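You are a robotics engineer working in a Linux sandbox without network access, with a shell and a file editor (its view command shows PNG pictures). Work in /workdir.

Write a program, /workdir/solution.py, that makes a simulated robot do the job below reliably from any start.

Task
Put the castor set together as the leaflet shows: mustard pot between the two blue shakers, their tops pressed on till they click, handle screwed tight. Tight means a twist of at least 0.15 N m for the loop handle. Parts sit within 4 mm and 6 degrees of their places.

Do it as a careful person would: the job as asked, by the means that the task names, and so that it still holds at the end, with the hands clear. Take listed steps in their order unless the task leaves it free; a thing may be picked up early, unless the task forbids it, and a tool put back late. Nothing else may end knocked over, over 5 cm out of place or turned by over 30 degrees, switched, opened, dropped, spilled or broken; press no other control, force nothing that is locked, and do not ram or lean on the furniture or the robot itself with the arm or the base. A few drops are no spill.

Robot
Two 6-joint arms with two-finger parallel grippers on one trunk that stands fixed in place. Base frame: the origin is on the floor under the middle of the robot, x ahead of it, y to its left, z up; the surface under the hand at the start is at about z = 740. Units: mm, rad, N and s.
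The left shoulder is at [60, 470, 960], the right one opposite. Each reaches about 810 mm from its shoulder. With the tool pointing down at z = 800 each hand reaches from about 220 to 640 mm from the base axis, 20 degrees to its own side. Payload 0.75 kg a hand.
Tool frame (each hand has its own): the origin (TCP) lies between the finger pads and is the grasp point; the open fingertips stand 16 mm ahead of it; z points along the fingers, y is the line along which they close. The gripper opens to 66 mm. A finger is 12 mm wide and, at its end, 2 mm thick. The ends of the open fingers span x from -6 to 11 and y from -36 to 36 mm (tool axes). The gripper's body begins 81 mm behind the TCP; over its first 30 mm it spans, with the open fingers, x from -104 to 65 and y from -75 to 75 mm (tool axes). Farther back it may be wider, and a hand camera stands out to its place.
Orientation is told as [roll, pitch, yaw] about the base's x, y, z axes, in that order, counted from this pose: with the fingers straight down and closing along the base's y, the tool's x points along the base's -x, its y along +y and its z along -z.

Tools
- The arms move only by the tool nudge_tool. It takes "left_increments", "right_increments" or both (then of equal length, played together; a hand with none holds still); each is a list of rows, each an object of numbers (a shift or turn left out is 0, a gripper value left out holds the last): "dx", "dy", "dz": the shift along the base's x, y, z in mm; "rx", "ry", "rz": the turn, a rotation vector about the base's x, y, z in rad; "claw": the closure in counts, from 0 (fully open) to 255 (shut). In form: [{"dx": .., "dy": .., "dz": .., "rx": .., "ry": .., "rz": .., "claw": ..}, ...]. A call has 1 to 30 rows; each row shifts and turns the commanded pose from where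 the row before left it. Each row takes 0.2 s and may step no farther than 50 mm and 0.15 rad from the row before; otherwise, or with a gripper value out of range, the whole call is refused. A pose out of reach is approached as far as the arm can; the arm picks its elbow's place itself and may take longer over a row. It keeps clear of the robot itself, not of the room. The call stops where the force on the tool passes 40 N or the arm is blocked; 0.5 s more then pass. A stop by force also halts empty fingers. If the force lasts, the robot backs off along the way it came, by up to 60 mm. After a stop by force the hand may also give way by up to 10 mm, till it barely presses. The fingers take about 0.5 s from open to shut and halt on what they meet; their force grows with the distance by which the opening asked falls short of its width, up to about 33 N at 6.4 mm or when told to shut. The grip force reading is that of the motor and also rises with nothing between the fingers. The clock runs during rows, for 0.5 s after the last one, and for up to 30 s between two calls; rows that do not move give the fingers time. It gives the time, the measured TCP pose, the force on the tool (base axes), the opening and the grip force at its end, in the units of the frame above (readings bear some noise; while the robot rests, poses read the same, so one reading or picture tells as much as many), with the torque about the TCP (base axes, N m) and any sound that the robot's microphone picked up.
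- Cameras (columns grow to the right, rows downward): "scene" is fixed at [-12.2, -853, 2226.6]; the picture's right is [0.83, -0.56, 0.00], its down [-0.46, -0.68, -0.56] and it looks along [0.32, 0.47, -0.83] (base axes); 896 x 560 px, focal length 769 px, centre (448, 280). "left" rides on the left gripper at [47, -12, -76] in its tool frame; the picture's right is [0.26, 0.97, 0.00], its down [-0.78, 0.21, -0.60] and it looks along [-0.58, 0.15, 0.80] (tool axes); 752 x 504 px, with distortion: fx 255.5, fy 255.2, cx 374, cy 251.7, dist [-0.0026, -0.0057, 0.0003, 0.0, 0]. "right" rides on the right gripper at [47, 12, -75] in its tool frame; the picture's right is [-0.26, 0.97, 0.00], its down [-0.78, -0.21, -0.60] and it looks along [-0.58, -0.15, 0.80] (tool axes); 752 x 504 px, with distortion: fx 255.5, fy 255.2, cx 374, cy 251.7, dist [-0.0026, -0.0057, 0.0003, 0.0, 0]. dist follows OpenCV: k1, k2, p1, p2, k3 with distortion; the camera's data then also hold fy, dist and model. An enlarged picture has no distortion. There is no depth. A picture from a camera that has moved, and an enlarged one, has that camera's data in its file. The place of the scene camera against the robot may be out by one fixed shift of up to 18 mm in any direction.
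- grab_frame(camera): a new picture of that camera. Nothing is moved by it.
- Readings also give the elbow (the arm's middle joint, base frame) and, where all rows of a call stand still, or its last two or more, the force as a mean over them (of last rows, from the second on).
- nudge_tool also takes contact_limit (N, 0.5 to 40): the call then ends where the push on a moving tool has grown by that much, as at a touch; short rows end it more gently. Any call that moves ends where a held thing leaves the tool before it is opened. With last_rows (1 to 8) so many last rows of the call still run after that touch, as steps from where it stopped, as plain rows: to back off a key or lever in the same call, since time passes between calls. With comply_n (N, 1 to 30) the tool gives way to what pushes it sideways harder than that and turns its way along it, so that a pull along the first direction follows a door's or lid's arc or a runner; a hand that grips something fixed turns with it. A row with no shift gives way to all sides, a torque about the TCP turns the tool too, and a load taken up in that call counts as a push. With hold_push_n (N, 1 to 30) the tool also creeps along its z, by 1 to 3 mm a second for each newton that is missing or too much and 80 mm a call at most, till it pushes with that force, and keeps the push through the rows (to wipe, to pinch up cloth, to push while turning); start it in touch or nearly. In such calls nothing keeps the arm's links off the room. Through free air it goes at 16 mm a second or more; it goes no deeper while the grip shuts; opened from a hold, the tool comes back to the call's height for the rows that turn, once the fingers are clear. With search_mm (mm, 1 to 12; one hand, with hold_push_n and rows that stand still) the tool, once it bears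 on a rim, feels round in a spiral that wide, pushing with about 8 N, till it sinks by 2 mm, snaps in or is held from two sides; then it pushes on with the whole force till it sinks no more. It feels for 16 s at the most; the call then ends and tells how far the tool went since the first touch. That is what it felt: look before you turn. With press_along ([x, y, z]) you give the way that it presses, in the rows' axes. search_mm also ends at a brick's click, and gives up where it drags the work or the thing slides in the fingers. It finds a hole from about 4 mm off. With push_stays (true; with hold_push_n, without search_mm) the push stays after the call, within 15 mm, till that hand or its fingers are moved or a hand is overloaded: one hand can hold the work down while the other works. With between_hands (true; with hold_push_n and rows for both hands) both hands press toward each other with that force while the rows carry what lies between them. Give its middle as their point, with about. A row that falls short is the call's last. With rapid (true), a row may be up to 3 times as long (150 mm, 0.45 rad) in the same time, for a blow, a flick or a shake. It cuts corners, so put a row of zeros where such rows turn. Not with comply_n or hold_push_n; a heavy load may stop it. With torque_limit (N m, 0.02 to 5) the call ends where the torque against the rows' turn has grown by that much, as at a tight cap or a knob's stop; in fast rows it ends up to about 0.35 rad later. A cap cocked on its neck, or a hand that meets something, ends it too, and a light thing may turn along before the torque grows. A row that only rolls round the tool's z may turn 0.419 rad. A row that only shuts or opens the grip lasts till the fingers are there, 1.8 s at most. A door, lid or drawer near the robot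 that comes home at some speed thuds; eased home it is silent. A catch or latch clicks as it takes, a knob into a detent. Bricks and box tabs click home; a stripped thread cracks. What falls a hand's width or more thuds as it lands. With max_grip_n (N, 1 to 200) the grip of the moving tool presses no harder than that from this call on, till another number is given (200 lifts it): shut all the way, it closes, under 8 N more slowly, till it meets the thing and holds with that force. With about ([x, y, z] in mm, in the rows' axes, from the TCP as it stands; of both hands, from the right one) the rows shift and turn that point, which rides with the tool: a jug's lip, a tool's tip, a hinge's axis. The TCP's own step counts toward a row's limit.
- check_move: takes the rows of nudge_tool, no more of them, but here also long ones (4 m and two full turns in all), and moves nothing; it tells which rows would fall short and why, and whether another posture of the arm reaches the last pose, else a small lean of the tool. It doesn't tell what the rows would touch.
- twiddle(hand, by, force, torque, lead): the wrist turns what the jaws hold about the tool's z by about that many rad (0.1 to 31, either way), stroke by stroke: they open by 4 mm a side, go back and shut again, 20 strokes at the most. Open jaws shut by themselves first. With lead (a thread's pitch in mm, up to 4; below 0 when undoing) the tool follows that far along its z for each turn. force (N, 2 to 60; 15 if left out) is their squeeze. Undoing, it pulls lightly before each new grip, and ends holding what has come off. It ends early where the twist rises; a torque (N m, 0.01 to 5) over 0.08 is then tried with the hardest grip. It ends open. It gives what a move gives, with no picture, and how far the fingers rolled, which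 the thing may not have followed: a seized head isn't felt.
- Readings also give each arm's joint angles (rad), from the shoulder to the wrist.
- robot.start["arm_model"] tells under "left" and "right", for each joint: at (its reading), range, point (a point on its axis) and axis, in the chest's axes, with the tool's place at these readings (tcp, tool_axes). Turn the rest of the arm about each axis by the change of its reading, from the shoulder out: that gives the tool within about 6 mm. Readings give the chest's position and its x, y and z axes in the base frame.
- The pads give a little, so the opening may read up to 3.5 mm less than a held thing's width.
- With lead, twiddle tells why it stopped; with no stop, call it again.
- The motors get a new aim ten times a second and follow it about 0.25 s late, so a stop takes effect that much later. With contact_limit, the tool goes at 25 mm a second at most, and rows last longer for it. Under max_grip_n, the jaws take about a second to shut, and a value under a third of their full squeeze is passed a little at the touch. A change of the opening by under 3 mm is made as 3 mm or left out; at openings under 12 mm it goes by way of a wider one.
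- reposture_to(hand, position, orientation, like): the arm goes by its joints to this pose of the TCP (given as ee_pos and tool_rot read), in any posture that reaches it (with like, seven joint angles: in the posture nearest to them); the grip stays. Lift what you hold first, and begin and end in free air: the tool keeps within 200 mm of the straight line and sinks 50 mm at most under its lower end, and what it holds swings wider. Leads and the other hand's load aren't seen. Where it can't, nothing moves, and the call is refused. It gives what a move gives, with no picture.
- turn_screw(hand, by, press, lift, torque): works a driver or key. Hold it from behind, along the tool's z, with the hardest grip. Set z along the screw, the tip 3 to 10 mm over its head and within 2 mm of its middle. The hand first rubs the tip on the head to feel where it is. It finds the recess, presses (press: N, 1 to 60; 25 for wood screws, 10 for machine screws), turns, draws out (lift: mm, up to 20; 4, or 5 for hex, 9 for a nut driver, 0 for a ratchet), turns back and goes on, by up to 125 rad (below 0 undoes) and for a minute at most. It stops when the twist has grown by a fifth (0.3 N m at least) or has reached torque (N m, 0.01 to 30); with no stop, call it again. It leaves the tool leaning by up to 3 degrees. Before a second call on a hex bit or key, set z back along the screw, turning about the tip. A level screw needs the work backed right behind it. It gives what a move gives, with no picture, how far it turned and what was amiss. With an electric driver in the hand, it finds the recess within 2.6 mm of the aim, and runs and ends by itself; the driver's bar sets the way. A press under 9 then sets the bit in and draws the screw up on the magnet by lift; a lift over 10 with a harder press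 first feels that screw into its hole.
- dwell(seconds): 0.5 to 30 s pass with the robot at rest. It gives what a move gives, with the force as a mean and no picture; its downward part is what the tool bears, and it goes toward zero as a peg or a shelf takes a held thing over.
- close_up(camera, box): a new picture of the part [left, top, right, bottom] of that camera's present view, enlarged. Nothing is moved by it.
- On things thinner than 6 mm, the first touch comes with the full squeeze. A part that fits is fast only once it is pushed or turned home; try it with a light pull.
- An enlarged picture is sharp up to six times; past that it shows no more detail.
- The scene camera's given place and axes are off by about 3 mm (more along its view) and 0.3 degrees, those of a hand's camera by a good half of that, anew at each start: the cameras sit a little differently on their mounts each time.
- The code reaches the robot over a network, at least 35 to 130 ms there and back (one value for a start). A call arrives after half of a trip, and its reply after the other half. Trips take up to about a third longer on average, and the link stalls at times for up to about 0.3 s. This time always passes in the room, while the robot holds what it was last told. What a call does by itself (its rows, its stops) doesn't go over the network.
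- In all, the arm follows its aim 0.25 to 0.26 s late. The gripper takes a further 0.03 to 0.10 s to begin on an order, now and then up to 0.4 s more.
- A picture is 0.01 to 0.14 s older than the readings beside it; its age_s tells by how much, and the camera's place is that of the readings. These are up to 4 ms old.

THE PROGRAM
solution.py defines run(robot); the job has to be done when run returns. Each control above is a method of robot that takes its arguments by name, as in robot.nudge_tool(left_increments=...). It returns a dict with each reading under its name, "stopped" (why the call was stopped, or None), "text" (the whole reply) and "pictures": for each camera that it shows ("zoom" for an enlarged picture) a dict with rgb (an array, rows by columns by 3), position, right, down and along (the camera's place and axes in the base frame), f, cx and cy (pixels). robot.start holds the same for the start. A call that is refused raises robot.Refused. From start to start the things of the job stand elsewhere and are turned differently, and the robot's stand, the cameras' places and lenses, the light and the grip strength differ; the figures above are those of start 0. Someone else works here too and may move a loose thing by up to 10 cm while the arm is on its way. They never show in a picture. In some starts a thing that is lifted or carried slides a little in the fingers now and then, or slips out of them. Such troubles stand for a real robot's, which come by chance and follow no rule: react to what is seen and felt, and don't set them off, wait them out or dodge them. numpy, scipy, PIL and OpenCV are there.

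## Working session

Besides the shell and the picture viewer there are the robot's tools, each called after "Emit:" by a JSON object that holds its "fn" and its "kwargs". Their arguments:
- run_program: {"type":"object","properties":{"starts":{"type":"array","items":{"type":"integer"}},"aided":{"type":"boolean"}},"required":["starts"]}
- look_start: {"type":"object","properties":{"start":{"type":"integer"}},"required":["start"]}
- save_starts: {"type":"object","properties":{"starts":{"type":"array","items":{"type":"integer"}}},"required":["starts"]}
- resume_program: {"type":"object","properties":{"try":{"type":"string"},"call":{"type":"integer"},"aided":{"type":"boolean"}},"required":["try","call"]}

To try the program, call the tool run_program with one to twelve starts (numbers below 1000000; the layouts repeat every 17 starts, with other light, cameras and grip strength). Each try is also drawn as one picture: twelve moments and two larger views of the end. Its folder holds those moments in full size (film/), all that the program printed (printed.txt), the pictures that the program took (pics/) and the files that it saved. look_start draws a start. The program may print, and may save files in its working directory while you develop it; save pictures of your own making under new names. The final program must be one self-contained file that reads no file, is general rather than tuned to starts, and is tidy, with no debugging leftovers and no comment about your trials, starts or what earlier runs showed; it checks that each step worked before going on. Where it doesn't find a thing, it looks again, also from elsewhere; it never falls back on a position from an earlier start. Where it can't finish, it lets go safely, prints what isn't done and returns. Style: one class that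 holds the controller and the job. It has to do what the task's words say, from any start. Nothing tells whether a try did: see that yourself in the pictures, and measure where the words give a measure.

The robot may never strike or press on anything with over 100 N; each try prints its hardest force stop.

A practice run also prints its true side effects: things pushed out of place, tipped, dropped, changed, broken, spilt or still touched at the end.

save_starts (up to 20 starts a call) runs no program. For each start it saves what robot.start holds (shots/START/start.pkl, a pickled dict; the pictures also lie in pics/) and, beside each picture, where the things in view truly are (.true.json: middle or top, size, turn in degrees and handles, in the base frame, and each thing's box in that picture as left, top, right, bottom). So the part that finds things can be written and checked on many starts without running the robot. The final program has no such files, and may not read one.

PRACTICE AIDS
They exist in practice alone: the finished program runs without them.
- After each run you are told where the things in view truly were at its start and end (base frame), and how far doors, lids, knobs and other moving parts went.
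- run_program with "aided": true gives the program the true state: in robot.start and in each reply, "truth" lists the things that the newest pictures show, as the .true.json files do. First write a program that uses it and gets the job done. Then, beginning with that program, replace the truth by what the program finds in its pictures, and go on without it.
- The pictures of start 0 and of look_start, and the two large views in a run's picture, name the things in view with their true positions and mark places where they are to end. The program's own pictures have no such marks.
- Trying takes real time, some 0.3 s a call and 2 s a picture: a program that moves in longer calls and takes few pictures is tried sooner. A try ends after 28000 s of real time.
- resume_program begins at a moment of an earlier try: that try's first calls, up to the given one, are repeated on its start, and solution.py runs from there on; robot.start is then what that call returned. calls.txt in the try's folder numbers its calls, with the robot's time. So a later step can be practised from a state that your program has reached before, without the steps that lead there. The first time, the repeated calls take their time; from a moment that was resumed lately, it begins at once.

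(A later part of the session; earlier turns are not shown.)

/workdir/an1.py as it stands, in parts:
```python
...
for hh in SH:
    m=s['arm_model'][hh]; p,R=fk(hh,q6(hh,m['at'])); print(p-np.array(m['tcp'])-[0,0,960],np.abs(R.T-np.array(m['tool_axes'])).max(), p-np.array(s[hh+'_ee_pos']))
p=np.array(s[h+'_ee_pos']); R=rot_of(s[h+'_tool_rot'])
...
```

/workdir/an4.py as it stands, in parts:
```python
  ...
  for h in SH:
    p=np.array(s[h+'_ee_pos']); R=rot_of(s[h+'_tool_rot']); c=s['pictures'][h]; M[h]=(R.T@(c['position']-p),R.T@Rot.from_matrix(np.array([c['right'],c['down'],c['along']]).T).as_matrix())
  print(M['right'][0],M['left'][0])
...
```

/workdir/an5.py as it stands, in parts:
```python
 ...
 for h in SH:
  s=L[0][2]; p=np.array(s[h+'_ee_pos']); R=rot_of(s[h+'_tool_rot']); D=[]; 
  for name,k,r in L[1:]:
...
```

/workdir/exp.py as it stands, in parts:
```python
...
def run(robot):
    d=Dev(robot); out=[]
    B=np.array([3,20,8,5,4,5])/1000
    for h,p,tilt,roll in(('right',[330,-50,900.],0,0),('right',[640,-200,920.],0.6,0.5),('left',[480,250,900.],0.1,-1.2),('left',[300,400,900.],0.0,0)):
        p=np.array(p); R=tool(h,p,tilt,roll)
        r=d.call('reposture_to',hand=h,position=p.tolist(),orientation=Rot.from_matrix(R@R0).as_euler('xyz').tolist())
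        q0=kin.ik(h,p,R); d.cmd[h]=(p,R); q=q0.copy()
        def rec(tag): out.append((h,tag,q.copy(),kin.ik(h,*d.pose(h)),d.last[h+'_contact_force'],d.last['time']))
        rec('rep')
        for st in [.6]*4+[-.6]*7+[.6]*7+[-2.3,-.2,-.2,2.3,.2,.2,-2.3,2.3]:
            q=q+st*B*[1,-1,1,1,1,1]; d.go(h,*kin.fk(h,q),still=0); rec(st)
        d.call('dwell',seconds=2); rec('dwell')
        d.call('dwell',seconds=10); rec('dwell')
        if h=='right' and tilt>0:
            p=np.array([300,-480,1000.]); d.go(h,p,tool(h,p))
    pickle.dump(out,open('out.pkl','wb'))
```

```bash
cd /workdir; python3 - <<'E'
import pickle,numpy as np
o=pickle.load(open('runs/006_start3/out.pkl','rb'))
n=len(o)//4
for i in range(n):
    print('%6s'%o[i][1],' | '.join(' '.join('%3.0f'%v for v in (o[i+k*n][3]-o[i+k*n][2])*1000) for k in range(4)))
print([np.round(o[k*n][2],2).tolist() for k in range(4)],[o[k*n][5]-o[k*n-1][5] for k in range(1,4)])
E
```

```text
   rep  -4   2  17   2   3   3 |   2   5  15  -1  10   0 |  -1   3  -2  -2   3  -5 |  -4  26  -5   4   2   2
   0.6  -1  17   9  -3  -0   1 |  -0  17  11  -3   4  -3 |  -2  16  -0  -4   1  -1 |  -5  31  -6   1  -1  -4
   0.6   1  29   4  -6  -2   1 |  -1  29   5  -5   2  -7 |  -1  28  -2  -3  -0  -4 |  -2  32  -9  -2  -0  -5
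   0.6  -1  41  -2   1  -2  -3 |  -1  41  -0  -8   1   2 |  -2  39   1  -0  -1  -2 |  -3  28  -9  -4   3  -2
   0.6  -2  51  -5  -2   1  -5 |  -2  52  -2  -1   6  -3 |  -1  44  -1  -4  -3   0 |  -2  28  -9  -0   4  -5
  -0.6  -0  36   4  -1   0  -1 |  -0  40   0   3   8   1 |   1  31   5  -0  -2   3 |  -1  15  -5  -1   8  -3
  -0.6   2  24   7   2   3   2 |   2  28   4   0   8   1 |   2  20   7   3   0   5 |  -0   3   2   2   3  -1
  -0.6   3  12  13  -3   1   6 |   4  16  10   2   6   5 |   4   7  10   5   1   4 |  -5  -2   7   5   2  -4
  -0.6   3   4  14   0  -1   6 |   5   5  13  -5   9   9 |   4   8   7   3   3   7 |  -1  -0  12   0   1   1
  -0.6   3   3  15   3   0   6 |   3   1  19  -2   2   8 |   2   5  12   5   4   7 |  -0  -4  16   3   0   3
  -0.6   3   3  17   2   1   1 |   4   4  20  -0  -2   7 |   2   8   4   6   7   4 |   2  -8  17  -3   3   4
  -0.6   3   3  19   2  -4   2 |   3   3  19   5   3   4 |   3   4  10   3   4   2 |   3 -14  21   0   0   7
   0.6  -0  18  11   0   0  -3 |   1  15  14  -0  -1   3 |   1  17   3  -1   3  -3 |   2   0  16  -3  -3   4
   0.6  -2  29   6  -3   0  -6 |  -0  28   7  -1   0  -2 |  -1  30  -3   0   4  -3 |  -0  12  10  -6  -5   1
   0.6  -1  41   1  -2   4   1 |  -2  40   1  -5   3  -3 |  -0  41   1  -3   2  -3 |  -4  26   4  -0  -3  -3
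   0.6  -2  52  -2  -5   1   0 |  -2  51   1  -6   1  -7 |  -0  47  -1  -5   0   3 |  -4  29  -0  -1  -3  -6
   0.6  -4  53  -9  -1   1  -4 |  -1  55  -2  -8  -1   3 |  -1  41   2  -5  -1   1 |  -0  29  -2  -3  -3   3
   0.6   0  51  -7  -6   1  -1 |  -3  56  -3  -1   1  -1 |  -1  44  -1  -5  -1  -1 |   4  29  -3  -6  -3   3
   0.6  -2  55  -7  -4   3  -4 |  -2  52   2  -2  -2  -2 |  -2  43  -3   1   1  -2 |  -1  28  -3   1  -4  -2
  -2.3   2   8   4   2   9   5 |   2   6  20   7   6  -5 |   4   6  10   4   7   5 |   2  -2  16   3   2   5
  -0.2   3   6   7   1   3   7 |   1   2  20   5   2  -5 |   4   8  10   5   3   5 |   4   1  11   4   3   6
  -0.2   3   6   4   2   4   8 |   2   2  21   6   2  -2 |   2   4  10   4   3   4 |   5  -3  13   5   1   7
   2.3  -2  51 -13  -5   8  -3 |  -1  48   5  -7  -8   1 |  -4  43  -4   1  -2  -7 |   3  28  -2  -6  -5   3
   0.2  -1  54 -13  -5   6  -1 |  -0  48   9  -5  -7   0 |  -3  44  -5  -1   4  -7 |   3  24  -2  -7  -2   6
   0.2  -2  58 -16  -6   9  -1 |  -0  50   7  -7  -6   3 |  -2  41  -3  -2   2   0 |   4  25  -3  -4   2   5
  -2.3   2  12   3  -0  11   0 |   3   4  23   1   2  -1 |   5  -0  11  -0  10  10 |   5  -5  15   6   5   5
   2.3  -4  48  -8  -0   3  -5 |  -3  48   8  -2  -9  -3 |  -1  44  -8  -3   5   2 |   2  25   0  -6  -4   5
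 dwell  -3  44  -4   1   3  -5 |  -2  46   9   0  -7  -5 |  -1  40  -4  -2   3   2 |   5  24   1  -6  -2   8
 dwell  -3  39  -2   1   4  -4 |  -1  40  13  -1  -5  -3 |   0  35  -2  -0   8   2 |   4  20   6  -6  -1   7
[[1.0, 0.56, 1.28, 0.0, 1.29, -0.0], [0.44, 0.68, 1.13, -0.0, 0.73, -0.5], [-0.48, 0.42, 1.54, 0.0, 1.09, 1.2], [-0.28, -0.2, 2.35, 0.0, 0.98, -0.0]] [1.3999999999999986, 5.700000000000003, 1.7000000000000028]
```

```bash
cd /workdir; mkdir -p src; cat > src/10_head.py <<'E'
"""Puts the castor set together in the order of its leaflet.

The program first calibrates both arms and all cameras from pictures of the room. It finds each
part by fitting its known shape to the edges in several pictures, plans a grasp that also suits the
part's seat, measures the part again between the fingers, sets it in by touch and looks whether it
sits right. Units: mm, rad, N.
"""
from itertools import combinations, product
from types import SimpleNamespace as Record

import cv2
import numpy as np
from scipy.ndimage import map_coordinates
from scipy.spatial import cKDTree
from scipy.spatial.transform import Rotation

X, Y, Z = np.eye(3)


# ---------------------------------------------------------------- poses (4 x 4 matrices)

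def unit(v):
    return v / np.maximum(np.linalg.norm(v, axis=-1, keepdims=True), 1e-9)


def shift(v):
    v = np.asarray(v, float)
    pose = np.zeros(v.shape[:-1] + (4, 4)) + np.eye(4)
    pose[..., :3, 3] = v
    return pose


def turn(rotvec, about=(0, 0, 0)):
    rotvec = np.asarray(rotvec, float)
    pose = shift(np.zeros(rotvec.shape))
    matrices = Rotation.from_rotvec(rotvec.reshape(-1, 3)).as_matrix()
    pose[..., :3, :3] = matrices.reshape(rotvec.shape + (3,))
    pose[..., :3, 3] = about - pose[..., :3, :3] @ np.asarray(about, float)
    return pose


def spin(axis, angle):
    return turn(np.multiply.outer(angle, axis))


def inverse(pose):
    return np.linalg.inv(pose)


def carry(pose, points):
    return points @ np.swapaxes(pose[..., :3, :3], -1, -2) + pose[..., None, :3, 3]


def place_of(pose, point=(0, 0, 0)):
    return pose[..., :3, :3] @ np.asarray(point, float) + pose[..., :3, 3]


def rotvec_of(pose):
    return Rotation.from_matrix(pose[:3, :3]).as_rotvec()


def step_between(a, b):
    """Shift and rotation vector, in base axes, that lead from pose a to pose b."""
    return np.r_[place_of(b) - place_of(a), rotvec_of(b @ inverse(a))]


def stepped(pose, step):
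    return shift(step[:3]) @ turn(step[3:], place_of(pose)) @ pose


def arc(a, b):
    """The shortest rotation vector that takes direction a to direction b."""
    axis = np.cross(a, b)
    return unit(axis) * np.arctan2(np.linalg.norm(axis), np.dot(a, b))


def tilt_of(pose):
    return np.arccos(np.clip(pose[..., 2, 2], -1, 1))


def heading(v):
    return np.arctan2(v[..., 1], v[..., 0])


def wrap(angle):
    return (angle + np.pi) % (2 * np.pi) - np.pi


E
cat > src/20_arm.py <<'E'
# ---------------------------------------------------------------- the arms

UPPER_ARM, ELBOW_BEND, FOREARM, HAND = 305.85, 0.19595, 300.0, 199.7
JOINT_LOW = np.array([-2.9, -1.6, 0.42, -2.0, 0.16, -2.9])
JOINT_HIGH = np.array([2.9, 1.17, 2.9, 2.0, 2.1, 2.9])
DEAD_BAND = np.array([2.2, 19.0, 8.0, 3.0, 1.5, 3.0]) / 1000  # how far each joint trails its aim
TOOL_DOWN = spin(Y, np.pi)
FULL_OPENING = 66.0

# What the calibration finds for an arm, and how large each item may be: six joint offsets, the
# lean and shift of its base, and the shift and turn of its camera on the mount.
ARM_ERRORS = np.array([0.07] * 6 + [0.012] * 2 + [0.5] * 3 + [1.5] * 3 + [0.003] * 3)
SCENE_ERRORS = np.array([12.0] * 3 + [0.005] * 3)


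def forward(q):
    """The tool's pose, seen from the shoulder, at the joint angles q."""
    upper = spin(Z, q[0]) @ spin(Y, q[1] + ELBOW_BEND) @ shift(UPPER_ARM * Z)
    wrist = upper @ spin(Y, q[2] - ELBOW_BEND) @ shift(FOREARM * Z)
    return wrist @ spin(Z, q[3]) @ spin(Y, q[4]) @ spin(Z, q[5]) @ shift(HAND * Z)


def backward(pose):
    """Joint angles for tool poses seen from the shoulder; out of reach the arm is stretched."""
    wrist = place_of(pose, -HAND * Z)
    waist = heading(wrist)
    cosine = ((wrist ** 2).sum(-1) - UPPER_ARM ** 2 - FOREARM ** 2) / (2 * UPPER_ARM * FOREARM)
    elbow = np.arccos(np.clip(cosine, -1, 1))
    shoulder = (np.arctan2(np.hypot(wrist[..., 0], wrist[..., 1]), wrist[..., 2])
                - np.arctan2(FOREARM * np.sin(elbow), UPPER_ARM + FOREARM * np.cos(elbow)))
    rest = spin(Y, -shoulder - elbow) @ spin(Z, -waist) @ pose
    return np.stack([waist, shoulder - ELBOW_BEND, elbow + ELBOW_BEND, heading(rest[..., :3, 2]),
                     tilt_of(rest), np.arctan2(rest[..., 2, 1], -rest[..., 2, 0])], -1)


def read_pose(reply, hand):
    pose = shift(reply[hand + "_ee_pos"])
    pose[:3, :3] = Rotation.from_euler("xyz", reply[hand + "_tool_rot"]).as_matrix()
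    return pose @ TOOL_DOWN


def camera_pose(data):
    pose = shift(data["position"])
    axes = np.column_stack([data["right"], data["down"], data["along"]])
    pose[:3, :3] = Rotation.from_matrix(axes).as_matrix()
    return pose


def new_arm(hand, start):
    """An arm's state: its calibration, its joints as read and as aimed, and what it holds."""
    shoulder = np.add(start["arm_model"][hand]["point"][1], start["chest position"])
    tool = read_pose(start, hand)
    q = backward(shift(-shoulder) @ tool)
    arm = Record(hand=hand, side=np.sign(shoulder[1]), shoulder=shoulder, q=q, aim=q.copy(),
                 slack=np.zeros(6), opening=FULL_OPENING, held=None, parked=False,
                 given_mount=inverse(tool) @ camera_pose(start["pictures"][hand]))
    set_errors(arm, np.zeros(len(ARM_ERRORS)))
    return arm


def set_errors(arm, errors):
    arm.offsets = errors[:6]
    arm.base = shift(arm.shoulder + errors[8:11]) @ turn([*errors[6:8], 0])
    arm.mount = stepped(arm.given_mount, errors[11:17])


def tool_pose(arm, q=None):
    """Where the tool truly is at the joint readings q."""
    return arm.base @ forward((arm.q if q is None else q) + arm.offsets)


def joints_for(arm, pose):
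    return backward(inverse(arm.base) @ pose) - arm.offsets


def joint_margin(arm, pose):
    """How far the nearest joint stays from its limit; below zero the pose is out of reach."""
    q = joints_for(arm, pose)
    return np.minimum(q - JOINT_LOW, JOINT_HIGH - q).min(-1)


def radial_pose(arm, position, tilt=0.0, roll=0.0, lean=0.0):
    """The tool at a position, tilted outward from the shoulder, leant aside and rolled."""
    outward = heading(np.subtract(position, arm.shoulder))
    return (shift(position) @ spin(Z, outward) @ spin(Y, -tilt) @ spin(X, lean) @ spin(Z, roll)
            @ TOOL_DOWN)


E
cat > src/30_calib.py <<'E'
# ---------------------------------------------------------------- pictures and calibration

def project(view, points):
    """Pixel positions and depths of points."""
    local = (points - place_of(view.pose)) @ view.pose[:3, :3]
    depth = local[..., 2]
    return local[..., :2] / np.maximum(depth, 1.0)[..., None] * view.f + view.centre, depth


def rays_of(view, pixels):
    """Directions, in the camera's axes, in which pixels look."""
    plane = (pixels - view.centre) / view.f
    return unit(np.concatenate([plane, np.ones(plane.shape[:-1] + (1,))], -1))


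def find_features(view):
    """SIFT features of a picture, as rays and descriptors."""
    grey = cv2.cvtColor(view.rgb, cv2.COLOR_RGB2GRAY)
    clear = cv2.erode(view.clear, np.ones((21, 21), np.uint8))
    sift = cv2.SIFT_create(1800, contrastThreshold=0.012, enable_precise_upscale=True)
    points, descriptors = sift.detectAndCompute(grey, clear)
    pixels = np.array([point.pt for point in points])
    return rays_of(view, pixels), np.sqrt(descriptors / descriptors.sum(1, keepdims=True))


def match_features(views, features, tolerance):
    """Pairs of rays that show the same point, among those that nearly meet at the present poses."""
    matches = []
    for a, b in combinations(range(len(views)), 2):
        (rays_a, words_a), (rays_b, words_b) = features[a], features[b]
        baseline = place_of(views[b].pose) - place_of(views[a].pose)
        normals = unit(np.cross(baseline, rays_a @ views[a].pose[:3, :3].T))
        gap = normals.astype("f4") @ (rays_b @ views[b].pose[:3, :3].T).astype("f4").T
        likeness = (words_a @ words_b.T) * (np.abs(gap) < tolerance)
        i, j = np.arange(len(rays_a)), likeness.argmax(1)
        best, mutual = likeness[i, j], likeness.argmax(0)[j] == i
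        likeness[i, j] = 0
        good = mutual & (best > 0.92) & (1 - best < 0.45 * (1 - likeness.max(1)))
        if good.sum() >= 10:
            matches.append((a, b, rays_a[good], rays_b[j[good]]))
    return matches


def ray_gaps(matches, poses):
    """By what angle matched rays miss each other."""
    gaps = []
    for a, b, rays_a, rays_b in matches:
        baseline = unit(place_of(poses[b]) - place_of(poses[a]))
        u, v = rays_a @ poses[a][:3, :3].T, rays_b @ poses[b][:3, :3].T
        spread = 2 - (u @ baseline) ** 2 - (v @ baseline) ** 2
        gaps.append(np.cross(u, v) @ baseline / np.sqrt(spread + 1e-3))
    return np.concatenate(gaps)


def adjust(errors, sizes, matches, poses_of, scales):
    """Robust Gauss-Newton steps on the calibration. Also gives the gaps that are left."""
    for scale in scales:
        gaps = ray_gaps(matches, poses_of(errors))
        slopes = np.column_stack([(ray_gaps(matches, poses_of(errors + 0.01 * probe)) - gaps) / 0.01
                                  for probe in np.diag(sizes)])
        weighted = slopes.T / (1 + (gaps / scale) ** 2) ** 2 / (2 * scale) ** 2
        normal = weighted @ slopes + np.eye(len(sizes))
        errors = errors - sizes * np.linalg.solve(normal, weighted @ gaps + errors / sizes)
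    return errors, np.abs(gaps)


def calibrate(arms, scene, views):
    """Fits the errors of both arms and of the scene camera; gives the number of rays that agree."""
    def poses_of(errors):
        for arm, own in zip(arms.values(), errors[:-6].reshape(2, -1)):
            set_errors(arm, own)
        scene.pose = stepped(scene.given, errors[-6:])
        for view in views:
            arm = arms.get(view.camera)
            view.pose = tool_pose(arm, view.q) @ arm.mount if arm else scene.pose
        return [view.pose for view in views]

    sizes = np.r_[ARM_ERRORS, ARM_ERRORS, SCENE_ERRORS]
    errors = np.zeros(len(sizes))
    features = [find_features(view) for view in views]
    for tolerance, scales in ((0.2, np.geomspace(0.1, 0.003, 10)), (0.012, [0.003] + [0.0015] * 4)):
        poses_of(errors)
        matches = match_features(views, features, tolerance)
        errors, gaps = adjust(errors, sizes, matches, poses_of, scales)
    poses_of(errors)
    return int((gaps < 0.002).sum())


E
cat src/10_head.py src/20_arm.py src/30_calib.py > core.py
cat > t_cal.py <<'E'
from core import *
import pickle,sys,time
np.set_printoptions(precision=2,suppress=True,linewidth=200)
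run=sys.argv[1]
V,obs,P,e=pickle.load(open(run+'/sfm.pkl','rb')); start=pickle.load(open(run+'/log.pkl','rb'))[0][2]
def fmask(c):
    m=np.full((504,752),255,np.uint8)
    for q in [[(0,310),(300,205),(310,240),(275,470),(260,504),(0,504)],[(455,160),(752,160),(752,504),(630,504),(570,410)]]:
        q=np.array(q,np.int32)
        if c=='left': q[:,0]=751-q[:,0]
        cv2.fillPoly(m,[q],0)
    return m
for seed in range(3):
    arms={h:new_arm(h,start) for h in('left','right')}; scene=Record(given=camera_pose(V[0]['p']))
    views=[]
    for v in V:
        p=v['p']; rgb=cv2.imread(v['file'])[...,::-1].copy(); c=v['cam']; q=None
        if c!='scene':
            K=np.array([[p['f'],0,p['cx']-.5],[0,p['fy'],p['cy']-.5],[0,0,1]]); K2=K.copy(); K2[1,1]=p['f']; rgb=cv2.undistort(rgb,K,p['dist'],None,K2)
            q=backward(shift(-arms[c].shoulder)@camera_pose(p)@inverse(arms[c].given_mount))
        views.append(Record(camera=c,rgb=rgb,f=p['f'],centre=np.array([p['cx'],p['cy']])-.5,q=q,clear=fmask(c) if q is not None else np.full(rgb.shape[:2],255,np.uint8)))
    rng=np.random.default_rng(seed); sub=[0]+list(1+rng.choice(40,9,replace=False))+list(41+rng.choice(20,9,replace=False))
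    t=time.time(); n=calibrate(arms,scene,[views[i] for i in sub]); t=time.time()-t
    ok=[i for i in range(1,61) if V[i]['n']>80]
    T=np.array([tool_pose(arms[views[i].camera],views[i].q)@arms[views[i].camera].mount for i in ok])
    G=Rotation.from_matrix([a[:3,:3]@V[i]['R'].T for a,i in zip(T,ok)]).mean().as_matrix()
    a=np.array([G@V[i]['t'] for i in ok]); a-=a.mean(0); b=T[:,:3,3]-T[:,:3,3].mean(0); k=(a*b).sum()/(a*a).sum()
    print(n,round(t),'s rms',(a*k-b).std(0),np.degrees([Rotation.from_matrix(G@V[i]['R']@x[:3,:3].T).as_rotvec() for x,i in zip(T,ok)]).std(0),'gauge',np.degrees(Rotation.from_matrix(G).as_rotvec()),round(k,4),*[(np.degrees(x.offsets),x.mount[:3,3]) for x in arms.values()])
E
export OMP_NUM_THREADS=1; python3 t_cal.py runs/005_start3 > /tmp/a.txt 2>&1 & python3 t_cal.py runs/005_start20 2>&1 | tail; wait; tail /tmp/a.txt
```

```text
7423 13 s rms [0.52 0.63 0.55] [0.04 0.06 0.14] gauge [ 0.72  1.25 -1.06] 0.9995 (array([ 0.23, -0.38, -0.49, -0.14,  0.55, -4.24]), array([ 46.43, -12.68, -76.28])) (array([-1.21,  0.24,  0.48,  3.65, -0.77,  5.16]), array([ 45.77,  11.86, -78.39]))
8744 11 s rms [0.4  0.5  0.36] [0.04 0.04 0.1 ] gauge [ 0.73  1.26 -1.  ] 0.9999 (array([ 0.26, -0.52, -0.5 , -0.16,  0.7 , -4.19]), array([ 46.49, -12.42, -76.67])) (array([-1.12,  0.34,  0.42,  3.63, -0.8 ,  5.17]), array([ 45.65,  11.73, -78.55]))
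6280 10 s rms [0.39 0.52 0.51] [0.06 0.04 0.12] gauge [ 0.7   1.33 -0.97] 0.9996 (array([ 0.27, -0.4 , -0.38, -0.15,  0.54, -4.24]), array([ 47.  , -12.58, -76.68])) (array([-1.09,  0.22,  0.43,  3.64, -0.75,  5.18]), array([ 45.89,  11.69, -78.25]))
8800 11 s rms [0.39 0.34 0.6 ] [0.03 0.07 0.06] gauge [ 0.74  1.09 -0.77] 1.0001 (array([ 0.04, -0.38, -0.4 , -0.17,  0.54, -3.93]), array([ 48.63, -12.28, -76.67])) (array([-1.28,  0.17,  0.49,  3.64, -0.75,  4.82]), array([ 47.62,   8.93, -78.41]))
10263 12 s rms [0.3  0.36 0.29] [0.04 0.04 0.07] gauge [ 0.82  1.14 -0.77] 1.0002 (array([ 0.11, -0.5 , -0.5 , -0.12,  0.64, -3.88]), array([ 48.79, -11.69, -76.76])) (array([-1.19,  0.58,  0.29,  3.7 , -0.79,  4.88]), array([ 47.56,   8.59, -77.43]))
7397 10 s rms [0.33 0.26 0.37] [0.05 0.05 0.05] gauge [ 0.67  1.16 -0.72] 1.0001 (array([ 0.04, -0.5 , -0.18, -0.14,  0.48, -3.96]), array([ 48.78, -11.9 , -76.07])) (array([-1.22,  0.13,  0.32,  3.68, -0.67,  4.81]), array([ 47.9 ,   8.77, -77.88]))
```

```bash
cd /workdir
cat > src/60_motion.py <<'E'
class CastorSet:
    """The controller of the two arms, and the job."""

    def __init__(self, robot):
        self.robot = robot
        self.arms = {hand: new_arm(hand, robot.start) for hand in ("left", "right")}
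        scene = robot.start["pictures"]["scene"]
        self.scene = Record(camera="scene", given=camera_pose(scene), pose=camera_pose(scene))
        self.lenses = {name: Record(f=data["f"], centre=np.array([data["cx"], data["cy"]]),
                                    size=np.array(data["rgb"].shape[1::-1]))
                       for name, data in robot.start["pictures"].items()}
        self.reply = robot.start

    # ------------------------------------------------------------ moving

    def call(self, name, **arguments):
        """Calls a control and takes over its readings."""
        reply = getattr(self.robot, name)(**arguments)
        for hand, arm in self.arms.items():
            if hand + "_ee_pos" in reply:
                arm.q = backward(shift(-arm.shoulder) @ read_pose(reply, hand))
                arm.opening = reply[hand + "_width"]
                self.reply = reply
        return reply

    def drive(self, arm, path, gain=1.0, pushing=False, **options):
        """Runs through joint readings, leading each joint by what friction holds it back."""
        steps, here, driven = [], arm.q, np.zeros(6, bool)
        for q in path:
            moving = np.abs(q - here) > 0.001
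            arm.slack = np.where(moving, np.sign(q - here), arm.slack)
            here, driven = np.where(moving, q, here), driven | moving
            aim = np.where(moving, aim_for(here, arm.slack), arm.aim)
            step = step_between(forward(arm.aim), forward(arm.aim + gain * (aim - arm.aim)))
            count = int(max(np.linalg.norm(step[:3]) / 49, np.linalg.norm(step[3:]) / 0.148)) + 1
            steps += [step / count] * count
            arm.aim = arm.aim + gain * (aim - arm.aim)
        rows = [dict(zip(("dx", "dy", "dz", "rx", "ry", "rz"), step.tolist())) for step in steps]
        arm.parked = False
        for first in range(0, len(rows), 30):
            reply = self.call("nudge_tool", **{arm.hand + "_increments": rows[first:first + 30]},
                              **options)
            if reply["stopped"]:
                arm.slack = np.zeros(6)
                arm.aim = aim_for(arm.q, arm.slack)
                return reply
        if not pushing:
            arm.aim = np.where(driven, aim_for(arm.q, arm.slack), arm.aim)
        return reply

    def swing(self, arm, pose, pace=1.0):
        """Goes to a pose through free air, by the joints."""
        goal = joints_for(arm, pose)
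        poses = tool_pose(arm, np.linspace(arm.q, goal, 9).T).reshape(-1, 4, 4)
        length = sum(np.abs([np.linalg.norm(part) for part in np.split(step_between(a, b), 2)])
                     for a, b in zip(poses, poses[1:]))
        count = int(max(length / [32, 0.1]) / pace) + 2
        return self.drive(arm, [arm.q + share * (goal - arm.q) for share in eased(count)])

    def slide(self, arm, pose, stride=10.0, **options):
        """Goes to a pose along a straight line."""
        start = tool_pose(arm)
        step = step_between(start, pose)
        count = int(max(np.linalg.norm(step[:3]) / stride, np.linalg.norm(step[3:]) / 0.06)) + 1
        path = [joints_for(arm, stepped(start, share * step)) for share in eased(count)]
        return self.drive(arm, path, **options)

    def settle(self, arm, pose, point=(0, 0, 0), tolerance=0.6, tries=7):
        """Brings a point of the tool exactly to its place, using as few joints as will do."""
        def miss(q):
            now = tool_pose(arm, q)
            offset = place_of(pose, point) - place_of(now, point)
            return np.r_[offset * [1, 1, 0.35], rotvec_of(pose @ inverse(now)) * [35, 35, 15]]

        for attempt in range(tries):
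            error = miss(arm.q)
            if np.linalg.norm(error) < tolerance:
                break
            slopes = np.column_stack([(error - miss(arm.q + 0.001 * e)) / 0.001 for e in np.eye(6)])
            options = []
            for used in np.array(list(product([0, 1], repeat=6))[1:]):
                change = np.linalg.lstsq(slopes * used, error, rcond=0.01)[0]
                scatter = slopes * used * (0.0007 + 0.1 * DEAD_BAND)
                options.append((((error - slopes @ change) ** 2).sum() + (scatter ** 2).sum(), change))
            change = min(options, key=lambda option: option[0])[1]
            change = np.where(np.abs(change) > 0.0003, change + np.sign(change) * 0.0007, 0)
            self.drive(arm, [arm.q + change], gain=1.0 if attempt < 2 else 0.8)
        return np.linalg.norm(miss(arm.q))

    def set_jaws(self, arm, opening, force=200):
        """Opens the fingers to a width, or with none shuts them with a force."""
        claw = int(np.clip(round(255 * (1 - opening / FULL_OPENING)), 0, 255))
        return self.call("nudge_tool", **{arm.hand + "_increments": [{"claw": claw}, {"dz": 0.0}]},
                         max_grip_n=force)

    def park(self, arm):
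        if not arm.parked:
            self.swing(arm, radial_pose(arm, arm.shoulder + [240, 40 * arm.side, 60]))
            arm.parked = True

    # ------------------------------------------------------------ taking pictures

    def picture(self, camera, box=None):
        """A picture of a camera, or of a part of its view, with the camera's true pose."""
        size = self.lenses[camera].size
        box = [0, 0, *size] if box is None else box
        data = self.call("close_up", camera=camera, box=[int(v) for v in box])["pictures"]["zoom"]
        view = Record(camera=camera, rgb=np.ascontiguousarray(data["rgb"]), f=data["f"], q=None,
                      centre=np.array([data["cx"], data["cy"]]) - 0.5, pose=self.scene.pose)
        if camera in self.arms:
            arm = self.arms[camera]
            view.q = backward(shift(-arm.shoulder) @ camera_pose(data) @ inverse(arm.given_mount))
            view.pose = tool_pose(arm, view.q) @ arm.mount
        view.clear = self.clear_pixels(view)
        return view

    def calibrate(self):
        """Shows each hand camera the room from nine postures and fits the calibration."""
        for arm in self.arms.values():
            self.park(arm)
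        views = [self.picture("scene")]
        for arm in self.arms.values():
            for inward, radius, height, tilt, roll, lean in CALIBRATION_POSTURES:
                bearing = -arm.side * inward
                position = arm.shoulder + [radius * np.cos(bearing), radius * np.sin(bearing), height]
                self.swing(arm, radial_pose(arm, position, tilt, arm.side * roll, arm.side * lean), 1.3)
                views.append(self.picture(arm.hand))
            self.park(arm)
        self.agreeing = calibrate(self.arms, self.scene, views)
        return views

E
cat >> src/20_arm.py <<'E'
def aim_for(q, slack):
    """The joint command at which the joints come to rest at q, arriving from the side of slack."""
    reach = np.hypot(*place_of(forward(q))[:2])
    return q + slack * DEAD_BAND - [0, SHOULDER_SAG * reach, 0, 0, 0, 0]


def eased(count):
    """Shares of a way for a number of rows, with a soft start and end."""
    share = np.arange(1, count + 1) / count
    return share - 0.8 * np.sin(2 * np.pi * share) / (2 * np.pi)


E
python3 - <<'E'
s=open('/workdir/src/20_arm.py').read()
s=s.replace("TOOL_DOWN =","SHOULDER_SAG = 6e-5  # for each mm of reach\nTOOL_DOWN =")
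s=s.replace("q=q, aim=q.copy(),\n                 slack=np.zeros(6), opening","q=q,\n                 aim=aim_for(q, 0), slack=np.zeros(6), opening").replace("held=None, parked=False,\n                 given_mount","held=None,\n                 parked=False, given_mount")
s=s.replace("""    upper = spin(Z, q[0]) @ spin(Y, q[1] + ELBOW_BEND)""","""    q = np.moveaxis(q, -1, 0)
    upper = spin(Z, q[0]) @ spin(Y, q[1] + ELBOW_BEND)""")
s=s.replace("SCENE_ERRORS = np.array([12.0] * 3 + [0.005] * 3)\n","""SCENE_ERRORS = np.array([12.0] * 3 + [0.005] * 3)

# Bearing inward, radius and height from the shoulder; then tilt, roll and lean of the tool.
CALIBRATION_POSTURES = [
    (0.15, 330, 90, 0.25, 0.5, 0.0), (0.10, 470, 0, 0.0, -0.3, 0.35), (0.30, 500, -10, 0.0, -1.3, -0.3),
    (0.45, 540, 20, 0.7, -0.5, 0.0), (0.50, 400, 60, 0.1, 0.5, -0.4), (0.65, 520, -10, -0.1, 1.4, 0.0),
    (0.90, 560, 30, 0.2, 0.0, 0.4), (0.95, 620, 0, 0.8, -0.9, 0.2), (0.80, 430, 40, 0.3, -0.9, -0.35)]
""")
open('/workdir/src/20_arm.py','w').write(s)
s=open('/workdir/src/60_motion.py').read()
s=s.replace("tool_pose(arm, np.linspace(arm.q, goal, 9).T).reshape(-1, 4, 4)","tool_pose(arm, np.linspace(arm.q, goal, 9))")
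open('/workdir/src/60_motion.py','w').write(s)
E
cat > src/dev_base.py <<'E'
import pickle, os, sys, time
np.set_printoptions(precision=2, suppress=True, linewidth=200)
class Dev(CastorSet):
    ncall = 0
    def call(self, name, **a):
        r = CastorSet.call(self, name, **a); self.ncall += 1
        if 'truth' in r: self.truth = r['truth']
        with open('calls.log', 'a') as f:
            h = 'left' if 'left_increments' in a or a.get('hand') == 'left' else 'right'
            o = {k: (len(v) if k.endswith('increments') else v) for k, v in a.items()}
            extra = [l for l in r.get('text', '').split('\n') if not l.startswith(('left_', 'right_', 'chest', 'time')) and 'joints allow' not in l and 'times; it' not in l]
            print(self.ncall, name, o, *([r['time'], place_of(tool_pose(self.arms[h])), 'F', r[h+'_contact_force'], 'T', r[h+'_ft_torque'], 'w', r[h+'_width'], r[h+'_finger_force']] if h+'_ee_pos' in r else []), r.get('stopped') or '', *extra, file=f)
        return r
    def picture(self, camera, box=None):
        v = CastorSet.picture(self, camera, box); v.n = self.ncall
        v.tools = {h: tool_pose(a) for h, a in self.arms.items()}; v.openings = {h: a.opening for h, a in self.arms.items()}
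        os.makedirs('views', exist_ok=True)
        pickle.dump(Record(**{k: x for k, x in vars(v).items() if k not in ('clear', 'edges')}), open(f'views/{v.n:04d}.pkl', 'wb'))
        return v
    def save(self, name):
        d = {k: v for k, v in vars(self).items() if k not in ('robot', 'reply')}
        pickle.dump(d, open(f'state_{name}.pkl', 'wb')); print('checkpoint', name, 'call', self.ncall)
    @classmethod
    def load(cls, robot, path):
        s = cls.__new__(cls); vars(s).update(pickle.load(open(path, 'rb'))); s.robot = robot; s.reply = getattr(robot, 'start', None); return s
    def find_truth(self, name): return [t for t in self.truth if name in t['name']]
E
cat > exp.py <<'E'
def clear_pixels(self, view):
    m=np.full(view.rgb.shape[:2],255,np.uint8)
    if view.camera!='scene':
        for q in [[(0,310),(300,205),(310,240),(275,470),(260,504),(0,504)],[(455,160),(752,160),(752,504),(630,504),(570,410)]]:
            q=np.array(q,np.int32)
            if view.camera=='left': q[:,0]=751-q[:,0]
            cv2.fillPoly(m,[q],0)
    return m
CastorSet.clear_pixels=clear_pixels
def shot(d,arm,target,size):
    L=d.lenses[arm.hand]; v=Record(pose=tool_pose(arm)@arm.mount,f=L.f,centre=L.centre)
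    uv,z=project(v,np.array(target,float)); h=max(42,L.f*size/z/2); w=h*1.492
    return d.picture(arm.hand,[max(0,uv[0]-w),max(0,uv[1]-h),min(752,uv[0]+w),min(504,uv[1]+h)])
def run(robot):
    d=Dev(robot); d.truth=robot.start['truth']; T=list(d.truth)
    views=d.calibrate(); print(d.agreeing,[np.degrees(a.offsets) for a in d.arms.values()]); d.save('cal')
    pickle.dump(T,open('truth.pkl','wb'))
    for t in T:
        if 'board' in t['name'] or 'leaflet' in t['name']: continue
        c=np.array(t['centre']); arm=d.arms['left' if c[1]>100 else 'right']
        for a in d.arms.values():
            if a is not arm: d.park(a)
        size=max(t['size'])*1.25
        for tilt,back,z in((0.0,40,905),(0.75,60,905)):
            for k in range(30):
                u=unit((c-arm.shoulder)*[1,1,0]); p=c-u*(back+k*10); p[2]=z
                P=radial_pose(arm,p,tilt)
                if joint_margin(arm,P)>0 and p[0]<600: break
            d.swing(arm,P); e=d.settle(arm,P,tries=3); v=shot(d,arm,c,size); print(t['name'],v.n,round(e,2))
    for a in d.arms.values(): d.park(a)
    d.save('end')
E
cat > build.sh <<'E'
#!/bin/bash
cd /workdir
cat src/[1-8]*.py > core.py
if [ "$1" = final ]; then cat core.py src/9*.py > solution.py; else cat core.py src/dev_base.py ${1:-exp.py} > solution.py; fi
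cat core.py src/dev_base.py > devcore.py
python3 -c "import ast;ast.parse(open('/workdir/solution.py').read())"
E
chmod +x build.sh; ./build.sh; python3 -c "
from devcore import *
for s in range(17):
    st=pickle.load(open(f'shots/{s}/start.pkl','rb'))
    for h in ('left','right'):
        a=new_arm(h,st); assert np.abs(a.shoulder-[60,470*a.side,960]).max()<1
print([round(float(joint_margin(a,radial_pose(a,a.shoulder+[r*np.cos(i),r*np.sin(i),z],t,-ro,-l))),2) for i,r,z,t,ro,l in CALIBRATION_POSTURES])
"
```

```text
[0.85, 0.67, 0.62, 0.36, 0.69, 0.43, 0.47, 0.36, 0.97]
```

Emit:
{"fn": "run_program", "kwargs": {"starts": [2], "aided": true}}

```text
start 2: the program ran to its end; ended at 239 s after 168 calls; force stops 0; side effects: none; picture: runs/007_start2/film.png
truly, at the start (base frame, mm): castor stand middle [469.0, -32.0, 787.0], turned 11.0 degrees; ring frame middle [481.0, 180.0, 761.0], turned -95.0 degrees; red cruet middle [588.0, -397.0, 795.0], turned 62.0 degrees; glass stopper middle [647.0, -142.0, 769.0], turned -109.0 degrees; red cruet middle [663.0, -284.0, 795.0], turned -83.0 degrees; glass stopper middle [669.0, -219.0, 760.0], turned -147.0 degrees; blue shaker middle [531.0, -178.0, 786.0], turned -88.0 degrees; blue shaker middle [533.0, -248.0, 786.0], turned -88.0 degrees; yellow mustard pot middle [610.0, -326.0, 778.0], turned -88.0 degrees; mustard lid middle [466.0, -354.0, 765.0], turned -124.0 degrees; shaker top middle [461.0, -180.0, 760.0], turned -88.0 degrees; shaker top middle [463.0, -250.0, 760.0], turned -88.0 degrees; loop handle middle [517.0, 312.0, 805.0], turned -88.0 degrees; purple felt board middle [527.0, -33.0, 752.0], turned -88.0 degrees
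truly, at the end (base frame, mm): castor stand middle [469.0, -32.0, 787.0], turned 11.0 degrees; ring frame middle [481.0, 180.0, 761.0], turned -95.0 degrees; red cruet middle [588.0, -397.0, 795.0], turned 62.0 degrees; glass stopper middle [647.0, -142.0, 769.0], turned -109.0 degrees; red cruet middle [663.0, -284.0, 795.0], turned -83.0 degrees; glass stopper middle [669.0, -219.0, 760.0], turned -147.0 degrees; blue shaker middle [578.0, -144.0, 786.0], turned -73.0 degrees; blue shaker middle [533.0, -248.0, 786.0], turned -88.0 degrees; yellow mustard pot middle [610.0, -326.0, 778.0], turned -88.0 degrees; mustard lid middle [466.0, -354.0, 765.0], turned -124.0 degrees; shaker top middle [461.0, -180.0, 760.0], turned -88.0 degrees; shaker top middle [463.0, -250.0, 760.0], turned -88.0 degrees; loop handle middle [517.0, 312.0, 805.0], turned -88.0 degrees
1864 [array([-0.35,  0.12, -0.12,  0.85,  1.06,  2.74]), array([ 0.08, -0.44,  0.31, -0.39,  0.92,  3.66])]
checkpoint cal call 41
castor stand 46 1.34
castor stand 51 0.56
ring frame 57 1.39
ring frame 62 5.3
red cruet 68 0.79
red cruet 73 2.01
glass stopper 78 0.28
glass stopper 83 1.66
red cruet 86 0.48
red cruet 91 1.55
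glass stopper 96 2.97
glass stopper 99 0.59
blue shaker 104 0.94
blue shaker 109 1.56
blue shaker 113 0.52
blue shaker 118 0.8
yellow mustard pot 123 0.78
yellow mustard pot 128 0.5
mustard lid 133 1.19
mustard lid 138 0.82
shaker top 143 0.68
shaker top 146 0.55
shaker top 151 0.74
shaker top 156 0.92
loop handle 162 0.73
loop handle 167 1.6
checkpoint end call 168
```

```bash
cd /workdir; ls; ls src runs; wc -l src/*
```

```text
__pycache__
an1.py
an2.py
an3.py
an4.py
an5.py
build.sh
core.py
devcore.py
devlib.py
exp.py
kin.py
mont.py
pics
runs
sfm.py
shots
solution.py
src
start0
t_cal.py
tab.py
v
runs:
002_start1
003_start2
004_start2
005_start20
005_start3
006_start3
007_start2

src:
10_head.py
20_arm.py
30_calib.py
60_motion.py
dev_base.py
   88 src/10_head.py
  108 src/20_arm.py
   88 src/30_calib.py
  131 src/60_motion.py
   26 src/dev_base.py
  441 total
```

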